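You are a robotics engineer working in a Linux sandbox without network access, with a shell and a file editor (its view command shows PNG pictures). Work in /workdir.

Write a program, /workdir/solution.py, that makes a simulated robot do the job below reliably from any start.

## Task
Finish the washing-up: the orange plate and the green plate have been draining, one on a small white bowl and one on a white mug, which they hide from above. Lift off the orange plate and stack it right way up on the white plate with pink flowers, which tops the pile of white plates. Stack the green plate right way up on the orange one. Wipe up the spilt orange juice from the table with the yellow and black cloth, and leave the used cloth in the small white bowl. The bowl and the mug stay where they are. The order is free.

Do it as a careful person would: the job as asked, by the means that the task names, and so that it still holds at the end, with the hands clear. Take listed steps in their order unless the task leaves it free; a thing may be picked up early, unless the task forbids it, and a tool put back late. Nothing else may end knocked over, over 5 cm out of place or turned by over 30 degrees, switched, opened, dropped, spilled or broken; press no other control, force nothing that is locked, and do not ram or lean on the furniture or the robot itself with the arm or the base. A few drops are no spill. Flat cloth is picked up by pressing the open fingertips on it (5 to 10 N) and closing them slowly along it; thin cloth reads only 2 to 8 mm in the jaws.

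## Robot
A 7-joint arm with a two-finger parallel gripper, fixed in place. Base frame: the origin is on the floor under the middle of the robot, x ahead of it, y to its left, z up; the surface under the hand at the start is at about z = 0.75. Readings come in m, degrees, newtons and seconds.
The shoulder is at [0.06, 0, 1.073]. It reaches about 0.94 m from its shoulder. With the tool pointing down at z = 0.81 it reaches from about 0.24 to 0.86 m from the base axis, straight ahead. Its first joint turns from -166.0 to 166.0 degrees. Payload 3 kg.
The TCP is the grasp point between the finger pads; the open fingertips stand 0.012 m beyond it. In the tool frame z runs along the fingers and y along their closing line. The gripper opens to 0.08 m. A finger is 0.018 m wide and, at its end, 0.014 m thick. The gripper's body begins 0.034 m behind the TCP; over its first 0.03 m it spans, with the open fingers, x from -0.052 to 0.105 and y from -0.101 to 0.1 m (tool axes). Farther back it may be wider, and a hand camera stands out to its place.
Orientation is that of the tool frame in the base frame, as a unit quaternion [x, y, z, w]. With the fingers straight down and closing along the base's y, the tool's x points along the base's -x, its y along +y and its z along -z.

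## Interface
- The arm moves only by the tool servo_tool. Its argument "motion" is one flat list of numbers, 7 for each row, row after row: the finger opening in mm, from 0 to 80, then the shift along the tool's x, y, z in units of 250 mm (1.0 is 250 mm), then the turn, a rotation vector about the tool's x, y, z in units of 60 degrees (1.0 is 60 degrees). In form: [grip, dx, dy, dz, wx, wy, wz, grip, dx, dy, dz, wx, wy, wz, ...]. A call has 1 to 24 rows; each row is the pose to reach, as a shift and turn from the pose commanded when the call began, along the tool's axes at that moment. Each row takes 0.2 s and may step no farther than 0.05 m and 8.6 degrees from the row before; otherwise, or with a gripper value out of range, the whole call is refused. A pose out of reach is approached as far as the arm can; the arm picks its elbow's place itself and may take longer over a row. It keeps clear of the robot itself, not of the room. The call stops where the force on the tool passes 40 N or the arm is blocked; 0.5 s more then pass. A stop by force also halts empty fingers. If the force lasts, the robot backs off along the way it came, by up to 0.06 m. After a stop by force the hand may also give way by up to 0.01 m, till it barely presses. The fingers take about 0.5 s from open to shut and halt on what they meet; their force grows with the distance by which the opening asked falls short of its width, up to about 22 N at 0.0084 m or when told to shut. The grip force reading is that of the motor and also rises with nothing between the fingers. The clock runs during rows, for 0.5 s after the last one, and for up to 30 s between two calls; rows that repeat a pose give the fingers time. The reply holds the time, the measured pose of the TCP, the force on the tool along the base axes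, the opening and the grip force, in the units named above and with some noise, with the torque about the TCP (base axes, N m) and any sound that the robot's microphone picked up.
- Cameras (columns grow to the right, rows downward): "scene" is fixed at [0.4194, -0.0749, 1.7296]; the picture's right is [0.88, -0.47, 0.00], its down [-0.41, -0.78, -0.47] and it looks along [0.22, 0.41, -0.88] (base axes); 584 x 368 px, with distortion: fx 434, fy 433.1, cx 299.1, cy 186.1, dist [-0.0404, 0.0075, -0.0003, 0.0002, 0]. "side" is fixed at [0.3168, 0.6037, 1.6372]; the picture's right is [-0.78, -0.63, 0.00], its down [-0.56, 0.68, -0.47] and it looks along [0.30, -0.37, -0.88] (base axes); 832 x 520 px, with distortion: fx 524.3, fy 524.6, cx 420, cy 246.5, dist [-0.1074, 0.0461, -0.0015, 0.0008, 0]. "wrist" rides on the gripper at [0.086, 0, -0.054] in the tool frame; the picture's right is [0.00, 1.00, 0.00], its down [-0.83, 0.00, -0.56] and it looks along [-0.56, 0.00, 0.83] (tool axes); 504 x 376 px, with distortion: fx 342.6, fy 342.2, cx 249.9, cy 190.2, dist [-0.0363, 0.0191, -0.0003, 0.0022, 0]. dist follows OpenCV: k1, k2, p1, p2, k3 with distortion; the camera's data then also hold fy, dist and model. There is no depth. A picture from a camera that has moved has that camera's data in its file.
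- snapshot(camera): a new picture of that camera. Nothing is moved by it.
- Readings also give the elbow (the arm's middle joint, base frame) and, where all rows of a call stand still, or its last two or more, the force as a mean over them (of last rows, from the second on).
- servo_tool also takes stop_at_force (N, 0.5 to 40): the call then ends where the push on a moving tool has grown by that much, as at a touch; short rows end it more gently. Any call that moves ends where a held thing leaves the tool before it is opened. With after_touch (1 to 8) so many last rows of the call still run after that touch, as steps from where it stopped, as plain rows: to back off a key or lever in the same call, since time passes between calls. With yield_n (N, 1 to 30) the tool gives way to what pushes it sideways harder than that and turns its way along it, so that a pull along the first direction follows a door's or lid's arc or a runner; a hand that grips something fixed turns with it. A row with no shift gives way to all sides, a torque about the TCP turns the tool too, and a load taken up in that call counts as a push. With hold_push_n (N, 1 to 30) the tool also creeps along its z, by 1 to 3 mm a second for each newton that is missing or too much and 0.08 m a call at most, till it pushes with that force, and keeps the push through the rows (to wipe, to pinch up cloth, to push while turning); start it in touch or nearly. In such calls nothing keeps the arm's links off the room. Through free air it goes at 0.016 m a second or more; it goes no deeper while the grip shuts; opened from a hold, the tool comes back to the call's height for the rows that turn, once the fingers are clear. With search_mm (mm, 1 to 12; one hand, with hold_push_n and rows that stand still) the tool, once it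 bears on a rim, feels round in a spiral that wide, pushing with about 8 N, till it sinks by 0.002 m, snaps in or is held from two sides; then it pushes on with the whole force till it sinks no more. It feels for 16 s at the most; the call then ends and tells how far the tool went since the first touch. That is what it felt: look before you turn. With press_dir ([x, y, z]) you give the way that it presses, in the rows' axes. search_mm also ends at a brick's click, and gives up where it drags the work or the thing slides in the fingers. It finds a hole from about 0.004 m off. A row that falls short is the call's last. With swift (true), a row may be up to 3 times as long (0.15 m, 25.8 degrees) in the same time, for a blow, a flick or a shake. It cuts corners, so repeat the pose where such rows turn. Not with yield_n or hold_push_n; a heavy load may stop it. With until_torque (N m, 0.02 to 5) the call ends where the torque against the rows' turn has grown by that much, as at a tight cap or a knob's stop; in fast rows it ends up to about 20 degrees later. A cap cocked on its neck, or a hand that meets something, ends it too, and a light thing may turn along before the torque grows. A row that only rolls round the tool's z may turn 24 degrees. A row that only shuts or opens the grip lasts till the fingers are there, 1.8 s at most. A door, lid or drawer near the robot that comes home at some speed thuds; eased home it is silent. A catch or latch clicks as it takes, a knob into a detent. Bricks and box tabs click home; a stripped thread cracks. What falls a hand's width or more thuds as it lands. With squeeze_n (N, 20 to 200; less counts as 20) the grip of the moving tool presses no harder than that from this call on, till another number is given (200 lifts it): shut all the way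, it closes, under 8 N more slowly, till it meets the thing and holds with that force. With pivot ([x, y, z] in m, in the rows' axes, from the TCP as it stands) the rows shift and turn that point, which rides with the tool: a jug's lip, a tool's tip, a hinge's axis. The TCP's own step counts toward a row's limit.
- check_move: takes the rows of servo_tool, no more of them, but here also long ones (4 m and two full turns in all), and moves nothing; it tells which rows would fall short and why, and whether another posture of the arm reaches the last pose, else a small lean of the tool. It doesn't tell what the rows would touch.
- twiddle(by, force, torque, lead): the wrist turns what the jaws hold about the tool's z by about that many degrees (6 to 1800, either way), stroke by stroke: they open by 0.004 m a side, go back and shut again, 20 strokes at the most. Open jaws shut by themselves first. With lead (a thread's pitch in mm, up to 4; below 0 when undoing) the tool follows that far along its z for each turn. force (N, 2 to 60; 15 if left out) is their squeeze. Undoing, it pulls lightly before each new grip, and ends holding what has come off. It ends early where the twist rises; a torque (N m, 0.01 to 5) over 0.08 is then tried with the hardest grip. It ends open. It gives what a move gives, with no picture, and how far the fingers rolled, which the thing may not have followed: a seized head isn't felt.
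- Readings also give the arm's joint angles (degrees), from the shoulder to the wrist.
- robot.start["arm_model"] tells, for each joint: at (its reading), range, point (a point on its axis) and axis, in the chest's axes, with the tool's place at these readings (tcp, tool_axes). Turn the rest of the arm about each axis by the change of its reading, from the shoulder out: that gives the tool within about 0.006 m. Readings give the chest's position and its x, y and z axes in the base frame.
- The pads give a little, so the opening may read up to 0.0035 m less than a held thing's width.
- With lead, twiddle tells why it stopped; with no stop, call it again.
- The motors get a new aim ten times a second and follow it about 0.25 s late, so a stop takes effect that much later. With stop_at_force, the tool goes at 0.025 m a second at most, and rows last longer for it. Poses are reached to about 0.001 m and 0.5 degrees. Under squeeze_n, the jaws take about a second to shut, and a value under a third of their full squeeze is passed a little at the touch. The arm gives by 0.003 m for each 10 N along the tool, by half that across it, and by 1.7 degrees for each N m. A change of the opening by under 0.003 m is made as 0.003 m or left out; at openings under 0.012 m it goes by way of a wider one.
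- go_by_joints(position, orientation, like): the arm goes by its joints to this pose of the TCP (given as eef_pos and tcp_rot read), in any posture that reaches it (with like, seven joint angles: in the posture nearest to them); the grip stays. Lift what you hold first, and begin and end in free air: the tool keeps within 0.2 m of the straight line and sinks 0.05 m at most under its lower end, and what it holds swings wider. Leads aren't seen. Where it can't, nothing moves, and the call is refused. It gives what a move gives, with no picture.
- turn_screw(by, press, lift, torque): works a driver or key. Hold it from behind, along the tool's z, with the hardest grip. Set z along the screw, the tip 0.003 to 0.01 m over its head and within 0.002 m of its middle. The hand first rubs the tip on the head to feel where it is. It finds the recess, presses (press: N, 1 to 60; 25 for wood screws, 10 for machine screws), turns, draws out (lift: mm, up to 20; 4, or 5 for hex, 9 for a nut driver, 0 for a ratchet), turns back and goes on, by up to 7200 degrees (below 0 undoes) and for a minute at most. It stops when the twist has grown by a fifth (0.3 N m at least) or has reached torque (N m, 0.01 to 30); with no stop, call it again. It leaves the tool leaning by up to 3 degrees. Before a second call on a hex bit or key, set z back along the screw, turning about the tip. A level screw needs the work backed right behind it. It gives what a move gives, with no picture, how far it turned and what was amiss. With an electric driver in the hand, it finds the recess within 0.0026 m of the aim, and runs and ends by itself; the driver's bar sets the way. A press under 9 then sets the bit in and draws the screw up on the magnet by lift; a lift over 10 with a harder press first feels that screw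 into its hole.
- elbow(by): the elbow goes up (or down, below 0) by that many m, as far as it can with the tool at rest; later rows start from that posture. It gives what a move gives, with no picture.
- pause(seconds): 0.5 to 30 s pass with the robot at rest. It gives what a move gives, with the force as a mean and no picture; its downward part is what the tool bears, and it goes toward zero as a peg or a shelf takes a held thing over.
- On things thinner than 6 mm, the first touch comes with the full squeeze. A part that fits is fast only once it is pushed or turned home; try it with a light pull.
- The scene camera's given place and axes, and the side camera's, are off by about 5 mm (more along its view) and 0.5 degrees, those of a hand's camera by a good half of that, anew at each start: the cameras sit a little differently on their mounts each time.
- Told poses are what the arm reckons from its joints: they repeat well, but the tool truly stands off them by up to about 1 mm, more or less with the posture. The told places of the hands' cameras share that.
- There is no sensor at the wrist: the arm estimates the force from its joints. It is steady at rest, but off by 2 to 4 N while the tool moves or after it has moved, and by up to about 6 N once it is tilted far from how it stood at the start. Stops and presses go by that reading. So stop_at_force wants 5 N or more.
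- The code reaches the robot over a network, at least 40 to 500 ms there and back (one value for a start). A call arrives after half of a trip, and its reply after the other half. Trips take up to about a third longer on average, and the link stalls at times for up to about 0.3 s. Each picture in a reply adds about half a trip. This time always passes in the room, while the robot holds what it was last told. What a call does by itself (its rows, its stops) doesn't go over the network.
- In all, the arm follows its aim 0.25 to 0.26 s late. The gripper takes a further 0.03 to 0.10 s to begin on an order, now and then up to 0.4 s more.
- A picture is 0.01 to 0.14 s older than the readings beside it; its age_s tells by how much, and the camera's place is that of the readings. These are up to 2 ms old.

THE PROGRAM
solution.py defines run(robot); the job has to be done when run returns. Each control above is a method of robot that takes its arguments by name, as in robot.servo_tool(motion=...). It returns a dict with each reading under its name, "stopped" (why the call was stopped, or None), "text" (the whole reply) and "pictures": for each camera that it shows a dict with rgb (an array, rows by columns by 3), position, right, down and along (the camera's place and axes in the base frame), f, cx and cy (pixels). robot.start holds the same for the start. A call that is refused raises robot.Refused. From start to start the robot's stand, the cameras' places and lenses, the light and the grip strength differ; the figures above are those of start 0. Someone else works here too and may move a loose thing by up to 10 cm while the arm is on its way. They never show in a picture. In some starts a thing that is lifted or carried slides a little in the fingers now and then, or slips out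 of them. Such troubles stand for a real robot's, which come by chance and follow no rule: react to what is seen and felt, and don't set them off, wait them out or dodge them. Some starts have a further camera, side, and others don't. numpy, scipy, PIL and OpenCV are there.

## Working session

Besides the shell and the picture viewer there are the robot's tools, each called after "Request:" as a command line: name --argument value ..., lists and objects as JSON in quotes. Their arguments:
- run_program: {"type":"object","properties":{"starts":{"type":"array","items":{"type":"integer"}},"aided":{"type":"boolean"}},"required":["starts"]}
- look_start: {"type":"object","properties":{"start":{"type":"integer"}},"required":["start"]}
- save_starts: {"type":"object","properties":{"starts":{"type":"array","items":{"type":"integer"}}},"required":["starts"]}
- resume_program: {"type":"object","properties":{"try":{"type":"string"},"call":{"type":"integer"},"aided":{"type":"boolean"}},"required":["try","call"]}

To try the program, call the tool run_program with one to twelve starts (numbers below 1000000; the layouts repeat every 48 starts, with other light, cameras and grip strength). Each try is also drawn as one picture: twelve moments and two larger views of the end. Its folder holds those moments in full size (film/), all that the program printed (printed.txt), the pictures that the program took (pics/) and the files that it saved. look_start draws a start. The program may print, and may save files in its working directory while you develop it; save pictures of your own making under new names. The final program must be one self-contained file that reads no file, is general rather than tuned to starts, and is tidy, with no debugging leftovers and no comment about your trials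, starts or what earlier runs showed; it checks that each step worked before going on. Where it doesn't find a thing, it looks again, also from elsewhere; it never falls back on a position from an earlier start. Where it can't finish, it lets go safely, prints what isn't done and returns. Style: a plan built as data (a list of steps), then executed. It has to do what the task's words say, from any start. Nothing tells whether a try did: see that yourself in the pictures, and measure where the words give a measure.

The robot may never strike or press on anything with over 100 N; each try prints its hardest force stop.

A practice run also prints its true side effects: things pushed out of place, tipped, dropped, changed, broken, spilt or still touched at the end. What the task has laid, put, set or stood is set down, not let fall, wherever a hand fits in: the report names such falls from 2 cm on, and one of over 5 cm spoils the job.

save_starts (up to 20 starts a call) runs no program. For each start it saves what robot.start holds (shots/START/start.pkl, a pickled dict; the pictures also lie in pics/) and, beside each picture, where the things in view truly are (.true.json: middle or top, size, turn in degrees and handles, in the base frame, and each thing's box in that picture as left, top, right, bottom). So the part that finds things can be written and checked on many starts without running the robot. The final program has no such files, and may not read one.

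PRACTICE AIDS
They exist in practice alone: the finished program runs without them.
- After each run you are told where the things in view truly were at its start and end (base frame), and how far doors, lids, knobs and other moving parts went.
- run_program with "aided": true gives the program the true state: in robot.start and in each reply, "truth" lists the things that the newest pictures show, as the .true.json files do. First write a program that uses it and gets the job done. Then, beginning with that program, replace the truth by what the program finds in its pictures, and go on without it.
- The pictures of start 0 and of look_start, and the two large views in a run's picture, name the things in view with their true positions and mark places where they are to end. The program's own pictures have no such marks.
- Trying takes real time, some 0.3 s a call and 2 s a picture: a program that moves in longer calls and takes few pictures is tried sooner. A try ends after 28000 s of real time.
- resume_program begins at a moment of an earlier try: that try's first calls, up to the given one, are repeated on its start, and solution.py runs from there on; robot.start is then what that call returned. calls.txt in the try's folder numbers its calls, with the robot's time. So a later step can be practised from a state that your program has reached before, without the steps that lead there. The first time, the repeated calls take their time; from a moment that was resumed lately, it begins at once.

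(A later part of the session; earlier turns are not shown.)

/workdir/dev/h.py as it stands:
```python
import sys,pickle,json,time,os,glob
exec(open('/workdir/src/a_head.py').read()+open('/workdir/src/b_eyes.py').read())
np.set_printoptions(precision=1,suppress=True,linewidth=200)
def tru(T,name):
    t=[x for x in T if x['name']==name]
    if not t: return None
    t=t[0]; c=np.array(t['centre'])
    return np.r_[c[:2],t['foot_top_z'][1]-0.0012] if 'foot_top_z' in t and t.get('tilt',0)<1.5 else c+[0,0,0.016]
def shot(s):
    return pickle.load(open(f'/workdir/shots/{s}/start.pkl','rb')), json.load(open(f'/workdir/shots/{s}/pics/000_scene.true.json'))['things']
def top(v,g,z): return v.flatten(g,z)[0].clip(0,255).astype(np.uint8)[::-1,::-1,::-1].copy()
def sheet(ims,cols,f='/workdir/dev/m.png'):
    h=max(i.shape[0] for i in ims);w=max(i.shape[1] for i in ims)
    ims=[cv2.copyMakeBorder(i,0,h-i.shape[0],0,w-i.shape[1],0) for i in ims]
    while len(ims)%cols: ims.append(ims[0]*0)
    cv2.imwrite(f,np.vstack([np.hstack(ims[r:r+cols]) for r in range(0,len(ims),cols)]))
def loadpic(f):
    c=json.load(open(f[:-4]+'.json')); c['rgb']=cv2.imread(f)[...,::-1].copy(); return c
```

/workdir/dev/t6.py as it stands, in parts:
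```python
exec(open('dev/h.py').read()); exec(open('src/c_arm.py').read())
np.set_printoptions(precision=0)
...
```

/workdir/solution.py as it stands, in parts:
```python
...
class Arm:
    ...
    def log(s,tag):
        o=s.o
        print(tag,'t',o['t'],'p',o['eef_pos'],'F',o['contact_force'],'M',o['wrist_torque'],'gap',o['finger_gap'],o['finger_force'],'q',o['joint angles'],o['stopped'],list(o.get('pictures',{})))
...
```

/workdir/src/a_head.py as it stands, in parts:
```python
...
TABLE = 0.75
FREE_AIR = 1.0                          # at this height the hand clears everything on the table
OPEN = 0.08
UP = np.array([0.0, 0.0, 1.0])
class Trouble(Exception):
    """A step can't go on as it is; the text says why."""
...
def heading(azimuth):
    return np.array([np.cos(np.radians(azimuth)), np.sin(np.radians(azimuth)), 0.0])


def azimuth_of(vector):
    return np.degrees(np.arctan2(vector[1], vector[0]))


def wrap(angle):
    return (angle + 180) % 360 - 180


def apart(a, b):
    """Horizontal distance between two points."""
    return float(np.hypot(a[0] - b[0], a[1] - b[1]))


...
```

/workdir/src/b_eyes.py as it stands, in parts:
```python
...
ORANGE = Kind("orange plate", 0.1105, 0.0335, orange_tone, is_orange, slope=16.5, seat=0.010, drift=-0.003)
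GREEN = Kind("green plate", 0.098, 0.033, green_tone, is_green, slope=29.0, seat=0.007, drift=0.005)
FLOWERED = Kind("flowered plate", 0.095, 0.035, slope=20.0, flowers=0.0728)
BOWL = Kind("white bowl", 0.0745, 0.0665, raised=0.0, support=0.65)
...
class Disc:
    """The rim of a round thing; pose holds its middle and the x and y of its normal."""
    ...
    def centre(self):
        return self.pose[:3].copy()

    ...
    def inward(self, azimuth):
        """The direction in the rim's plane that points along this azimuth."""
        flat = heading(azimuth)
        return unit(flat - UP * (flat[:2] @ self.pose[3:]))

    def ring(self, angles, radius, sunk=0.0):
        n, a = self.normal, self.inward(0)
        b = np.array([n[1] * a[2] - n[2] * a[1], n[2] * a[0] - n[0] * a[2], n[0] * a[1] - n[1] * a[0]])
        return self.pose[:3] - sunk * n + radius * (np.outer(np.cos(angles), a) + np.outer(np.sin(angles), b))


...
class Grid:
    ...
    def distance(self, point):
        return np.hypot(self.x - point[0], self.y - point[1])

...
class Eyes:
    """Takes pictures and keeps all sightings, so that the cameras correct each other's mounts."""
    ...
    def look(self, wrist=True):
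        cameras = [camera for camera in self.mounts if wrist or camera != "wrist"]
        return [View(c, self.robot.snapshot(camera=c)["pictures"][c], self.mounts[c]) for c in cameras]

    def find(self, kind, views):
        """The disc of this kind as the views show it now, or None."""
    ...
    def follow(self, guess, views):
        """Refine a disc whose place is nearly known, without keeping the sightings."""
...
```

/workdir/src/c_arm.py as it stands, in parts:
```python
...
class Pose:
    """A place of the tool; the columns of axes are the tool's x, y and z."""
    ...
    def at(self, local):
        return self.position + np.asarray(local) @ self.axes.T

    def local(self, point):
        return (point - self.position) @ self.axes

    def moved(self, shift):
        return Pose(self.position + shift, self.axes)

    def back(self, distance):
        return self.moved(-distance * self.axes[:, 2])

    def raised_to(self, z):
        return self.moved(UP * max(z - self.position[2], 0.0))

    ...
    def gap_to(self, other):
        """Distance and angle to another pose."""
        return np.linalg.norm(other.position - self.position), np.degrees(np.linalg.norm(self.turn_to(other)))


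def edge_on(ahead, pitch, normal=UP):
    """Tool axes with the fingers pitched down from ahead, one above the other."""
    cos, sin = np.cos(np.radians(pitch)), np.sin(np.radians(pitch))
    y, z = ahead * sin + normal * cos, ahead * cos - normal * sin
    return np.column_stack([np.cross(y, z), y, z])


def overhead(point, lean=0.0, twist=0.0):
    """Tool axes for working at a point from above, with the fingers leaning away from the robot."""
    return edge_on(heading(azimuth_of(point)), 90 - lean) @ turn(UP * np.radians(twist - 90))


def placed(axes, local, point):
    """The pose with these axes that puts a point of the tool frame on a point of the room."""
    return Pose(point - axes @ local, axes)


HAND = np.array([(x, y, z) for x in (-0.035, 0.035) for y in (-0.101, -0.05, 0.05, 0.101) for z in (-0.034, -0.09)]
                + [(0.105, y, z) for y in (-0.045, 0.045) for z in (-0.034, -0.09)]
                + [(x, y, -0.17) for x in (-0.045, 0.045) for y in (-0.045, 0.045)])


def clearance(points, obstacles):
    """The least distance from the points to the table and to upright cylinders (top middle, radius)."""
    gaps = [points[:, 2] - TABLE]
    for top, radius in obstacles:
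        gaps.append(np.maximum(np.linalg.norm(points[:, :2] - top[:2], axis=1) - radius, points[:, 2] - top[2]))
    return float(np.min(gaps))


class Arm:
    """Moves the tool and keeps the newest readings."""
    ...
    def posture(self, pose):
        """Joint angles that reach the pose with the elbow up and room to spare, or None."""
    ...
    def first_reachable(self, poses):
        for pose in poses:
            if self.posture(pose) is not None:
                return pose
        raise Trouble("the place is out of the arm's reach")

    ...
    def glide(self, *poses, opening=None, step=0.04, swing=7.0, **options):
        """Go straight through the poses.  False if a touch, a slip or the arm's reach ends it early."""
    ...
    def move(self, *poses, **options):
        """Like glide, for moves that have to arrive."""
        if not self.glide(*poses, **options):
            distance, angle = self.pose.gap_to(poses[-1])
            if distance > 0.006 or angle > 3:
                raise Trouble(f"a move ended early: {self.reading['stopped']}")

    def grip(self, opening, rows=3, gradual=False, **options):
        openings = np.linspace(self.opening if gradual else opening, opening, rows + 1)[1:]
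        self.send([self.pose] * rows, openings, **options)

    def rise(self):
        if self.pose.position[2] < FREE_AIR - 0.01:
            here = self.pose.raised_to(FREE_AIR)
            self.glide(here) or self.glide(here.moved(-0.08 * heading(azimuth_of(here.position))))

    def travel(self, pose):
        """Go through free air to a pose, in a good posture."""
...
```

```bash
cd /workdir; sed -i 's/^FREE_AIR = 1.0                          #/FREE_AIR = 0.98                         #/' src/a_head.py
cat > src/d_kitchen.py <<'E'

# -------------------------------------------------------------------------------------- skills

LOOKOUTS = [np.array([x, y, TABLE]) for x in (0.55, 0.8) for y in (0.35, 0.0, -0.35)]
LEANS = (0, 10, -10, 20, -20, 30, 40)
BITE = 0.012                            # how far the TCP goes in over a plate's edge
EDGE = np.array([0.0, 0.0, -BITE])      # a held plate's edge in the tool frame
DIP = 7.5                               # a plate is set down with its far side this much lower
CLOTH_DROP = 0.2                        # the cloth hangs less than this below the TCP


def sight_line(distance):
    """The point of the tool frame that the hand camera sees best, at this distance."""
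    return np.array([0.116, 0.0, -0.054]) + distance * np.array([-0.56, 0.0, 0.83])


def around(first, step, count):
    """first, then values ever farther to both sides of it."""
    return sorted(first + step * np.arange(-count, count + 1), key=lambda value: abs(value - first))


@dataclass
class Hold:
    """A plate in the fingers: its rim's middle in the tool frame, and where it was taken from."""
    kind: Kind
    home: np.ndarray
    azimuth: float

    def __post_init__(self):
        slope = np.radians(self.kind.slope)
        self.middle = EDGE + self.kind.radius * np.array([0.0, np.sin(slope), np.cos(slope)])
        self.normal = np.array([0.0, np.cos(slope), -np.sin(slope)])

    def pose(self, centre, azimuth, dip):
        return placed(edge_on(heading(azimuth), self.kind.slope + dip), self.middle, centre)

    def disc(self, pose):
        normal = pose.axes @ self.normal
        spread = np.array([0.012, 0.012, 0.004, 0.06, 0.06])
        return Disc(self.kind, [*pose.at(self.middle), *(normal[:2] / normal[2])], spread)

    def outline(self, pose):
        """Points on the hand, the plate's rim and its foot."""
        disc, angles = self.disc(pose), np.linspace(0, 2 * np.pi, 12, endpoint=False)
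        return np.vstack([pose.at(HAND), disc.ring(angles, self.kind.radius),
                          disc.ring(angles, self.kind.radius / 2, self.kind.height)])

    def setting_down(self, rest, azimuth):
        """The pose just over the plate's place of rest, and the pose with the hand tipped up from there."""
        goal = rest + 0.007 * UP + (0.002 - self.kind.drift) * heading(azimuth)
        low = next(pose for pose in (self.pose(goal, azimuth, dip) for dip in np.arange(DIP, 90, 3))
                   if clearance(pose.at(HAND), []) > 0.004)
        return low, tipped(low.at(EDGE), azimuth, 70, 0.004)


def tipped(edge, azimuth, pitch, lift):
    """The pose of half open fingers whose lower pad bears this edge."""
    return placed(edge_on(heading(azimuth), pitch), EDGE - [0, 0.0185, 0], edge + lift * UP)


def rim_grasp(plate, azimuth):
    """The pose that takes a plate by its rim, as flat as the hand's bulk above the table allows."""
    kind, ahead = plate.kind, plate.inward(azimuth)
    point = plate.centre - (kind.radius - BITE) * ahead
    point -= (0.0008 + BITE * np.tan(np.radians(kind.slope))) * plate.normal
    poses = (Pose(point, edge_on(ahead, pitch, plate.normal)) for pitch in np.arange(kind.slope + 1, 120, 1.5))
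    return next(pose for pose in poses if pose.at(HAND)[:, 2].min() > TABLE + 0.007)


class Kitchen:
    """The skills that the plan is made of, and the checks that go with them."""

    def __init__(self, robot):
        self.arm, self.eyes = Arm(robot), Eyes(robot)
        self.stands = []                # what the plates were lifted off, as obstacles
        self.hold = None                # the plate in the fingers
        self.cloth = None
        self.spill = None

    # ---- looking

    def view(self, point, twist=0.0, distance=0.36):
        """Aim the hand camera at a point and take a picture with every camera."""
        poses = (placed(overhead(point, lean, spin), sight_line(distance), point)
                 for spin in (twist, 0) for lean in LEANS)
        self.arm.travel(self.arm.first_reachable(poses))
        return self.eyes.look()

    def locate(self, name, detect, last=None):
        """Find a thing and see it from close by; detect(views) gives the thing or None."""
        thing = last or detect(self.eyes.look())
        lookouts = list(LOOKOUTS)
        for twist in (0, 0, 30, -30) * 3:
            if not thing and not lookouts:
                break
            aim = thing.centre if thing else lookouts.pop(0)
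            thing = detect(self.view(aim, twist))
            if thing and apart(thing.centre, aim) < 0.08:
                return thing
        raise Trouble(f"the {name} is nowhere to be seen")

    def locate_disc(self, kind):
        return self.locate(kind.name, lambda views: self.eyes.find(kind, views), self.eyes.discs.get(kind))

    def obstacles(self, *but):
        """The known things on the table as upright cylinders, without the given kinds."""
        things = [(disc.centre + UP * disc.kind.radius * np.sin(np.radians(disc.tilt)),
                   disc.kind.radius + (0.035 if disc.kind.flowers else 0.0))
                  for kind, disc in self.eyes.discs.items() if kind not in but]
        return things + self.stands

    def survey(self):
        views = self.eyes.look()
        for kind in (ORANGE, GREEN, FLOWERED):
            self.eyes.find(kind, views)

    # ---- plates

    def stack(self, kind, base_kind):
        known = self.eyes.discs
        covered = kind in known and base_kind in known and \
            apart(known[kind].centre, known[base_kind].centre) < kind.radius + base_kind.radius - 0.02
        base = known[base_kind] if covered else self.locate_disc(base_kind)
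        plate = self.locate_disc(kind)
        if apart(plate.centre, base.centre) < 0.06:
            self.nudge(plate, base)
            return
        self.take_plate(plate)
        base = self.eyes.find(base_kind, self.eyes.look()) or base
        self.put_plate(base.centre + kind.seat * UP, azimuth_of(base.centre) - 50)

    def is_stacked(self, kind, base_kind):
        plate, base = self.locate_disc(kind), self.eyes.discs[base_kind]
        above = plate.centre[2] - base.centre[2] - kind.seat
        return apart(plate.centre, base.centre) < 0.016 and abs(above) < 0.015 and plate.tilt < 9

    def grasp_azimuth(self, plate):
        """A side from which the hand can get at the plate's rim, as near to crosswise as may be."""
        obstacles = self.obstacles(plate.kind)
        for room in (0.015, 0.002):
            for azimuth in around(azimuth_of(plate.centre) - 102, 8, 16):
                grasp = rim_grasp(plate, azimuth)
                poses = (grasp, grasp.back(0.05), grasp.back(0.08).raised_to(FREE_AIR))
                points = np.vstack([pose.at(HAND) for pose in poses[:2]] + [grasp.at(FINGER_TIPS)])
                if clearance(points, obstacles, floor=0.0) > room and \
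                        all(self.arm.posture(pose) is not None for pose in poses):
                    return azimuth
        raise Trouble(f"there is no room to grasp the {plate.kind.name}")

    def take_plate(self, plate):
        arm, kind = self.arm, plate.kind
        azimuth, expected = self.grasp_azimuth(plate), plate.centre
        arm.travel(rim_grasp(plate, azimuth).back(0.08).raised_to(FREE_AIR))
        plate = self.eyes.find(kind, self.eyes.look())
        if not plate or apart(plate.centre, expected) > 0.02:
            raise Trouble(f"the {kind.name} has moved")
        grasp = rim_grasp(plate, azimuth)
        arm.move(grasp.back(0.05), opening=0.035)
        seen = self.eyes.follow(Disc(kind, plate.pose, np.array([0.02, 0.02, 0.003, 0.02, 0.02])), self.eyes.look())
        if not seen or apart(seen.centre, plate.centre) > 0.008:
            raise Trouble(f"the {kind.name} has moved")
        if arm.glide(grasp, step=0.015, stop_at_force=12) or arm.pose.gap_to(grasp)[0] < 0.005:
            arm.grip(0)
        if not arm.holding:
            arm.grip(0.035)
            arm.move(grasp.back(0.05), step=0.015)
            raise Trouble(f"the fingers missed the {kind.name}")
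        self.hold = Hold(kind, plate.centre, azimuth)
        del self.eyes.discs[kind]
        lifted = Pose(grasp.position + 0.06 * UP, edge_on(heading(azimuth), kind.slope + 2)).raised_to(TABLE + 0.135)
        self.carry(lifted, step=0.015)
        if plate.centre[2] - kind.height > TABLE + 0.03 and plate.tilt < 5:
            self.stands.append((plate.centre - 0.018 * UP, BOWL.radius))

    def carry(self, *poses, **options):
        arrived = self.arm.glide(*poses, **options)
        if not self.arm.holding:
            name, self.hold = self.hold.kind.name, None
            raise Trouble(f"the {name} slipped out of the fingers")
        if not arrived and "stop_at_force" not in options:
            self.arm.move(poses[-1], **options)

    def put_plate(self, rest, preferred):
        """Carry the held plate, no higher than need be, and set it down with its rim's middle at rest."""
        arm, hold = self.arm, self.hold
        azimuth = next((azimuth for azimuth in around(preferred, 5, 10)
                        if all(arm.posture(pose) is not None for pose in hold.setting_down(rest, azimuth))), None)
        if azimuth is None:
            raise Trouble(f"the place for the {hold.kind.name} is out of reach")
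        start, first = arm.pose.at(hold.middle), azimuth_of(arm.pose.axes[:, 2])
        for height in rest[2] + np.arange(0.055, 0.2, 0.01):
            end = np.array([*rest[:2], height])
            way = [hold.pose(np.array([*(start + share * (end - start))[:2], max(start[2] + share * (height - start[2]), height)]),
                             first + share * wrap(azimuth - first), 2 + share * (DIP - 2))
                   for share in np.linspace(0, 1, 9)]
            if min(clearance(hold.outline(pose), self.obstacles()) for pose in way) > 0.015:
                break
        self.carry(*way, step=0.03, swing=5)
        seen = self.eyes.follow(hold.disc(arm.pose), self.eyes.look())
        if seen:
            hold.middle = arm.pose.local(seen.centre)
        low, _ = hold.setting_down(rest, azimuth)
        self.carry(low.moved(0.02 * UP), step=0.015)
        for force in (6, 10):
            if arm.pose.gap_to(low)[0] > 0.005:
                self.carry(low, step=0.01, stop_at_force=force)
        self.release_plate(azimuth)
        self.eyes.discs[hold.kind] = Disc(hold.kind, [*rest, 0, 0])

    def release_plate(self, azimuth):
        """Open upward, tip the hand so that the edge slides off the lower finger, and draw back."""
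        arm, held = self.arm, self.arm.pose
        self.hold = None
        for opening in (0.014, 0.026, 0.04):
            arm.glide(held.moved(held.axes[:, 1] * (opening - 0.003) / 2), opening=opening)
        pitch = np.degrees(np.arcsin(-held.axes[2, 2]))
        arm.glide(*(tipped(held.at(EDGE), azimuth, pitch + share * (70 - pitch), 0.004 * share)
                    for share in (1 / 3, 2 / 3, 1)), swing=6)
        arm.glide(arm.pose.moved(-0.02 * heading(azimuth)), step=0.003)
        arm.glide(arm.pose.moved(-0.01 * heading(azimuth) + 0.14 * UP), step=0.03)

    def nudge(self, plate, base):
        """Press the shut fingertips on a plate that lies off its base and slide it home."""
        arm = self.arm
        shift = (base.centre - plate.centre) * [1, 1, 0]
        point = plate.centre + shift / 2 - 0.04 * heading(azimuth_of(plate.centre)) - 0.025 * UP
        press = arm.first_reachable(Pose(point, overhead(point, lean)) for lean in LEANS)
        arm.travel(press.moved(0.07 * UP))
        arm.grip(0)
        arm.glide(press, step=0.008, stop_at_force=5)
        arm.glide(arm.pose.moved(shift), step=0.003, hold_push_n=5)
        arm.move(arm.pose.moved(0.07 * UP))

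    def let_go(self):
        """Put down whatever is in the fingers and take the hand clear."""
        if self.hold and self.arm.holding:
            self.put_plate(self.hold.home, self.hold.azimuth)
        self.arm.rise()

E
cat > src/e_plan.py <<'E'

# ---------------------------------------------------------------------------------------- plan

@dataclass(frozen=True)
class Step:
    goal: str
    act: Callable
    check: Callable
    things: tuple = ()
    needs: tuple = ()                   # goals that have to be reached first
    attempts: int = 4


ORANGE_STACKED = "stack the orange plate on the flowered plate"
GREEN_STACKED = "stack the green plate on the orange plate"

PLAN = [
    Step(ORANGE_STACKED, Kitchen.stack, Kitchen.is_stacked, (ORANGE, FLOWERED)),
    Step(GREEN_STACKED, Kitchen.stack, Kitchen.is_stacked, (GREEN, ORANGE), needs=(ORANGE_STACKED,)),
]


def carry_out(kitchen, step):
    """Act until the step's check holds.  Returns None, or the reason why it doesn't."""
    reason = None
    for _ in range(step.attempts):
        try:
            step.act(kitchen, *step.things)
            if step.check(kitchen, *step.things):
                return None
            reason = "it doesn't look done"
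        except (Trouble, kitchen.arm.robot.Refused) as trouble:
            reason = str(trouble)
            kitchen.let_go()
        print(f"Not yet ({step.goal}): {reason}.")
    return reason


def run(robot):
    kitchen = Kitchen(robot)
    kitchen.survey()
    failed = {}
    for step in PLAN:
        blocked = any(goal in failed for goal in step.needs)
        reason = "an earlier step isn't done" if blocked else carry_out(kitchen, step)
        if reason:
            failed[step.goal] = reason
    kitchen.let_go()
    for goal, reason in failed.items():
        print(f"Not done: {goal} ({reason}).")
    if not failed:
        print("The washing-up is finished.")
E
python - <<'E'
s=open('src/c_arm.py').read()
s=s.replace('''def clearance(points, obstacles):
    """The least distance from the points to the table and to upright cylinders (top middle, radius)."""
    gaps = [points[:, 2] - TABLE]''','''FINGER_TIPS = np.array([(0.0, y, 0.012) for y in (-0.03, 0.03)])


def clearance(points, obstacles, floor=TABLE):
    """The least distance from the points to the floor and to upright cylinders (top middle, radius)."""
    gaps = [points[:, 2] - floor]''').replace("for y in (-0.045, 0.045)])\n\n\nFINGER","for y in (-0.045, 0.045)])\nFINGER")
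open('src/c_arm.py','w').write(s)
E
cat > dev/trace.py <<'E'


# ======== dev tracing (never part of the final file)
import time, pickle
np.set_printoptions(precision=3, suppress=True, linewidth=200)
_log = None
def L(*a):
    global _log
    _log = _log or open('log.txt', 'w'); print(*a, file=_log, flush=True)
def _s(x):
    if isinstance(x, Disc): return f"{x.kind.name}{x.centre} t{x.tilt:.1f}"
    if isinstance(x, Kind): return x.name
    if isinstance(x, Patch): return f"P{x.centre[:2]} r{x.radius:.3f} a{x.area*1e4:.0f}"
    if isinstance(x, Pose): return f"{x.position}"
    if isinstance(x, list): return f"[{len(x)}]"
    if isinstance(x, (float, np.floating)): return f"{x:.3f}"
    if callable(x): return ''
    return str(x)[:60]
def _wrap(cls, name):
    f = getattr(cls, name)
    def g(self, *a, **k):
        t0 = time.process_time()
        try: r = f(self, *a, **k)
        except Exception as e: L(cls.__name__, name, *map(_s, a), 'EXC', repr(e)[:150]); raise
        extra = ''
        if cls is Arm:
            o = self.reading; extra = f"t{o['t']} p{o['eef_pos']} F{o['contact_force']} gap{o['finger_gap']} q{np.round(o['joint angles']).astype(int).tolist()} {k or ''} {(o['stopped'] or '')[:110]}"
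            L(' ', name, _s(r), extra); return r
        if cls is Eyes: extra = f"misfit {self.misfit:.0f}"
        L(cls.__name__, name, *map(_s, a), '->', _s(r), extra, '%.1fs' % (time.process_time() - t0)); return r
    setattr(cls, name, g)
for n in ('send', 'swing'): _wrap(Arm, n)
for n in ('find', 'follow'): _wrap(Eyes, n)
for n, v in list(vars(Kitchen).items()):
    if callable(v) and n not in ('__init__', 'obstacles', 'carry', 'view', 'locate_disc'): _wrap(Kitchen, n)
PLAN = [Step(**{**vars(s), 'act': getattr(Kitchen, s.act.__name__), 'check': getattr(Kitchen, s.check.__name__)}) for s in PLAN]
E
cat > dev/build.sh <<'E'
#!/bin/bash
# usage: build.sh [extra dev files]   (no args = final file)
cd /workdir; cat src/a_head.py src/b_eyes.py src/c_arm.py src/d_kitchen.py src/e_plan.py "$@" > solution.py; python -c "import solution" && wc -l solution.py
E
chmod +x dev/build.sh; dev/build.sh dev/trace.py
```

```text
1009 solution.py
```

Request:
run_program --starts '[17,18]'

```text
start 17: the program ran to its end; ended at 111 s after 79 calls; force stops 0; side effects: none; picture: runs/008_start17/film.png
truly, at the start (base frame, m): plastic plate middle [0.58, 0.11, 0.819], turned -90.0 degrees; flowered plate middle [0.886, 0.162, 0.802], turned -90.0 degrees; ribbed plate middle [0.39, 0.25, 0.847], turned -90.0 degrees; microfibre cloth middle [0.715, 0.414, 0.768], its own corners [[0.606, 0.446, 0.755], [0.715, 0.41, 0.753], [0.763, 0.373, 0.753], [0.717, 0.41, 0.791]], 31% lying open; cereal bowl middle [0.58, 0.11, 0.784], turned -90.0 degrees; enamel mug middle [0.39, 0.235, 0.79], turned -90.0 degrees
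truly, at the end (base frame, m): plastic plate middle [0.885, 0.164, 0.813], turned -36.0 degrees; ribbed plate middle [0.883, 0.171, 0.82], turned -58.0 degrees; microfibre cloth middle [0.715, 0.414, 0.768], its own corners [[0.606, 0.446, 0.755], [0.715, 0.41, 0.753], [0.763, 0.373, 0.753], [0.717, 0.41, 0.791]], 31% lying open; cereal bowl middle [0.58, 0.11, 0.784], turned -90.0 degrees; lettered plate middle [0.886, 0.163, 0.794], turned -90.0 degrees; large soup plate middle [0.881, 0.171, 0.787], turned -90.0 degrees; large soup plate middle [0.884, 0.174, 0.777], turned 40.0 degrees; large soup plate middle [0.883, 0.173, 0.769], turned -80.0 degrees; hanging loop middle [0.754, 0.346, 0.753]; tumbler middle [0.61, -0.125, 0.796], turned -90.0 degrees
truly, parts that move: room door turns from 0 (shut) to 85 (open) degrees: 0 at the start, 0 to 0 on the way, 0 at the end
The washing-up is finished.

start 18: the program ran to its end; ended at 88 s after 79 calls; force stops 0; side effects: none; picture: runs/008_start18/film.png
truly, at the start (base frame, m): plastic plate middle [0.58, 0.16, 0.819], turned -90.0 degrees; flowered plate middle [0.886, 0.212, 0.802], turned -90.0 degrees; ribbed plate middle [0.39, 0.3, 0.847], turned -90.0 degrees; microfibre cloth middle [0.715, 0.464, 0.768], its own corners [[0.606, 0.496, 0.755], [0.715, 0.46, 0.753], [0.763, 0.423, 0.753], [0.717, 0.46, 0.791]], 31% lying open; cereal bowl middle [0.58, 0.16, 0.784], turned -90.0 degrees; tumbler middle [0.622, -0.168, 0.796], turned -90.0 degrees; tumbler middle [0.61, -0.075, 0.796], turned -90.0 degrees; spoon middle [0.548, -0.39, 0.759], turned 93.0 degrees; spoon middle [0.592, -0.39, 0.759], turned 88.0 degrees; fork middle [0.636, -0.39, 0.761], turned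 92.0 degrees
truly, at the end (base frame, m): plastic plate middle [0.885, 0.217, 0.814], turned -37.0 degrees; ribbed plate middle [0.884, 0.217, 0.82], turned -62.0 degrees; microfibre cloth middle [0.715, 0.464, 0.768], its own corners [[0.606, 0.496, 0.755], [0.715, 0.46, 0.753], [0.763, 0.423, 0.753], [0.717, 0.46, 0.791]], 31% lying open; cereal bowl middle [0.58, 0.16, 0.784], turned -90.0 degrees; lettered plate middle [0.883, 0.215, 0.794], turned -90.0 degrees; large soup plate middle [0.881, 0.222, 0.787], turned -90.0 degrees; large soup plate middle [0.884, 0.224, 0.777], turned 40.0 degrees; large soup plate middle [0.883, 0.224, 0.769], turned -80.0 degrees; hanging loop middle [0.754, 0.396, 0.753]; tumbler middle [0.61, -0.075, 0.796], turned -90.0 degrees
truly, parts that move: room door turns from 0 (shut) to 85 (open) degrees: 0 at the start, 0 to 0 on the way, 0 at the end
The washing-up is finished.
```

```bash
cd /workdir; grep -v "^  send" runs/008_start17/log.txt | cut -c1-170; grep "^  send" runs/008_start17/log.txt | sed -n 1,18p | cut -c1-170
```

```text
Eyes find orange plate [3] -> orange plate[0.579 0.104 0.834] t0.1 misfit 2 0.8s
Eyes find green plate [3] -> green plate[0.389 0.244 0.862] t0.2 misfit 2 0.9s
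Eyes find flowered plate [3] -> flowered plate[0.885 0.157 0.82 ] t0.3 misfit 3 0.4s
Kitchen survey -> None  2.2s
  swing True t6.6 p[0.801, 0.1421, 1.0648] F[-1.7, 2.3, 0.3] gap0.08 q[12, 43, -2, 56, 1, 81, 0]  
Eyes find flowered plate [3] -> flowered plate[0.885 0.162 0.821] t0.3 misfit 4 0.5s
Kitchen locate flowered plate  flowered plate[0.885 0.162 0.821] t0.3 -> flowered plate[0.885 0.162 0.821] t0.3  0.6s
  swing True t11.9 p[0.4943, 0.0936, 1.0803] F[1.2, 1.0, 2.4] gap0.08 q[13, -18, -1, 137, 0, 62, 2]  
Eyes find orange plate [3] -> orange plate[0.579 0.11  0.836] t0.2 misfit 7 0.3s
Kitchen locate orange plate  orange plate[0.579 0.11  0.836] t0.2 -> orange plate[0.579 0.11  0.836] t0.2  0.4s
Kitchen grasp_azimuth orange plate[0.579 0.11  0.836] t0.2 -> -91.263  0.0s
  swing True t17.9 p[0.582, 0.279, 0.9806] F[2.0, 1.0, 1.7] gap0.08 q[43, 40, -1, 81, -41, 106, -130]  
Eyes find orange plate [3] -> orange plate[0.58  0.111 0.834] t0.2 misfit 8 0.6s
Eyes follow orange plate[0.58  0.111 0.834] t0.2 [3] -> orange plate[0.58  0.111 0.835] t0.3 misfit 8 0.1s
Kitchen take_plate orange plate[0.58  0.111 0.834] t0.2 -> None  0.9s
Eyes find flowered plate [3] -> flowered plate[0.886 0.163 0.82 ] t0.4 misfit 9 0.3s
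Eyes follow orange plate[0.886 0.165 0.885] t7.5 [3] -> orange plate[0.886 0.166 0.885] t7.6 misfit 9 0.1s
Kitchen release_plate -39.551 -> None  0.0s
Kitchen put_plate [0.886 0.163 0.83 ] -39.551 -> None  0.2s
Kitchen stack orange plate flowered plate -> None  2.4s
  swing True t56.5 p[0.8022, 0.1481, 1.0746] F[0.9, 0.5, 1.0] gap0.0403 q[13, 44, -3, 53, 2, 83, 0]  
Eyes find orange plate [3] -> orange plate[0.886 0.166 0.829] t3.4 misfit 24 0.9s
Kitchen locate orange plate  orange plate[0.886 0.166 0.829] t3.4 -> orange plate[0.886 0.166 0.829] t3.4  1.0s
Kitchen is_stacked orange plate flowered plate -> True  1.0s
  swing True t60.0 p[0.8016, 0.1504, 1.0743] F[-1.4, 0.7, -0.7] gap0.0403 q[13, 44, -2, 53, 2, 83, 0]  
Eyes find orange plate [3] -> orange plate[0.886 0.166 0.829] t3.4 misfit 27 0.6s
Kitchen locate orange plate  orange plate[0.886 0.166 0.829] t3.4 -> orange plate[0.886 0.166 0.829] t3.4  0.7s
  swing True t65.9 p[0.3179, 0.2046, 1.1076] F[-2.5, 0.7, -0.3] gap0.0403 q[39, -42, 0, 151, 0, 71, 6]  
Eyes find green plate [3] -> green plate[0.39  0.251 0.861] t0.2 misfit 31 0.7s
Kitchen locate green plate  green plate[0.39  0.251 0.861] t0.2 -> green plate[0.39  0.251 0.861] t0.2  0.8s
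Kitchen grasp_azimuth green plate[0.39  0.251 0.861] t0.2 -> -69.217  0.0s
  swing True t72.1 p[0.3348, 0.3966, 0.9797] F[0.5, 0.3, 2.3] gap0.0403 q[68, 22, 2, 108, -36, 101, -120]  
Eyes find green plate [3] -> green plate[0.39  0.251 0.861] t0.1 misfit 32 0.6s
Eyes follow green plate[0.39  0.251 0.861] t0.1 [3] -> green plate[0.39  0.251 0.862] t0.4 misfit 32 0.1s
Kitchen take_plate green plate[0.39  0.251 0.861] t0.1 -> None  0.8s
Eyes find orange plate [3] -> orange plate[0.886 0.166 0.829] t3.4 misfit 36 0.8s
Eyes follow green plate[0.886 0.166 0.894] t7.2 [3] -> green plate[0.883 0.166 0.893] t8.3 misfit 36 0.1s
Kitchen release_plate -39.417 -> None  0.0s
Kitchen put_plate [0.886 0.166 0.836] -39.417 -> None  0.2s
Kitchen stack green plate orange plate -> None  3.4s
  swing True t109.9 p[0.8023, 0.1494, 1.0805] F[-1.4, -0.2, -1.5] gap0.0403 q[12, 44, -2, 52, 1, 84, 1]  
Eyes find green plate [3] -> green plate[0.884 0.173 0.835] t2.8 misfit 44 1.4s
Kitchen locate green plate  green plate[0.884 0.173 0.835] t2.8 -> green plate[0.884 0.173 0.835] t2.8  1.5s
Kitchen is_stacked green plate orange plate -> True  1.5s
Kitchen let_go -> None  0.0s
  send True t21.5 p[0.5843, 0.2537, 0.8527] F[2.2, 0.9, 3.6] gap0.0345 q[40, 48, 0, 85, -42, 95, -123]  
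  send True t25.9 p[0.5816, 0.2097, 0.8313] F[1.1, 2.0, 3.4] gap0.0345 q[38, 46, -1, 93, -43, 89, -121] {'stop_at_force': 12} 
  send True t27.7 p[0.582, 0.2095, 0.8327] F[1.0, 2.5, 6.4] gap0.0057 q[38, 46, -1, 93, -43, 90, -121]  
  send True t29.3 p[0.583, 0.2098, 0.8889] F[2.5, 3.0, 3.4] gap0.003 q[41, 45, -3, 90, -46, 101, -125]  
  send True t35.4 p[0.8101, 0.2272, 0.8945] F[0.5, 1.4, 2.6] gap0.003 q[31, 50, -7, 82, -82, 53, -146]  
  send True t38.1 p[0.8141, 0.222, 0.8652] F[0.0, 2.3, 2.8] gap0.003 q[30, 53, -7, 80, -82, 52, -144]  
  send True t39.8 p[0.8138, 0.2219, 0.8466] F[1.4, 1.4, 2.1] gap0.003 q[31, 56, -8, 78, -83, 52, -142] {'stop_at_force': 6} 
  send True t40.8 p[0.8155, 0.2201, 0.8513] F[1.4, 0.6, 3.0] gap0.014 q[30, 55, -8, 78, -83, 52, -143]  
  send True t42.4 p[0.8176, 0.2187, 0.8571] F[-0.6, 2.5, 2.6] gap0.0262 q[30, 55, -8, 78, -83, 52, -143]  
  send True t44.0 p[0.8194, 0.2173, 0.8635] F[1.2, 2.8, 2.1] gap0.0403 q[30, 54, -8, 79, -83, 52, -144]  
  send True t46.8 p[0.822, 0.2145, 0.8506] F[0.6, 2.5, 1.5] gap0.0403 q[6, 57, 18, 68, -42, 52, -190]  
  send True t49.0 p[0.8069, 0.2279, 0.8507] F[-0.9, 0.6, 0.5] gap0.0403 q[7, 55, 18, 72, -42, 51, -188]  
  send True t51.0 p[0.7993, 0.234, 0.9903] F[-0.4, 0.6, 0.5] gap0.0403 q[6, 43, 22, 72, -38, 62, -192]  
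  send True t75.6 p[0.3441, 0.3718, 0.8794] F[-0.3, 3.2, 2.0] gap0.0352 q[67, 30, 0, 113, -36, 89, -115]  
  send True t80.0 p[0.3592, 0.3312, 0.854] F[1.2, 1.8, 4.4] gap0.0352 q[65, 29, -1, 119, -39, 83, -113] {'stop_at_force': 12} 
  send True t81.6 p[0.3596, 0.3314, 0.8559] F[2.3, 2.4, 10.2] gap0.003 q[65, 29, -1, 119, -39, 84, -113]  
  send True t83.2 p[0.3589, 0.3303, 0.9125] F[0.3, 2.6, 2.4] gap0.003 q[64, 21, 0, 121, -38, 87, -117]  
  send True t90.0 p[0.8179, 0.2218, 0.8988] F[0.1, 0.4, 0.6] gap0.003 q[31, 49, -12, 80, -63, 44, -160]  
```

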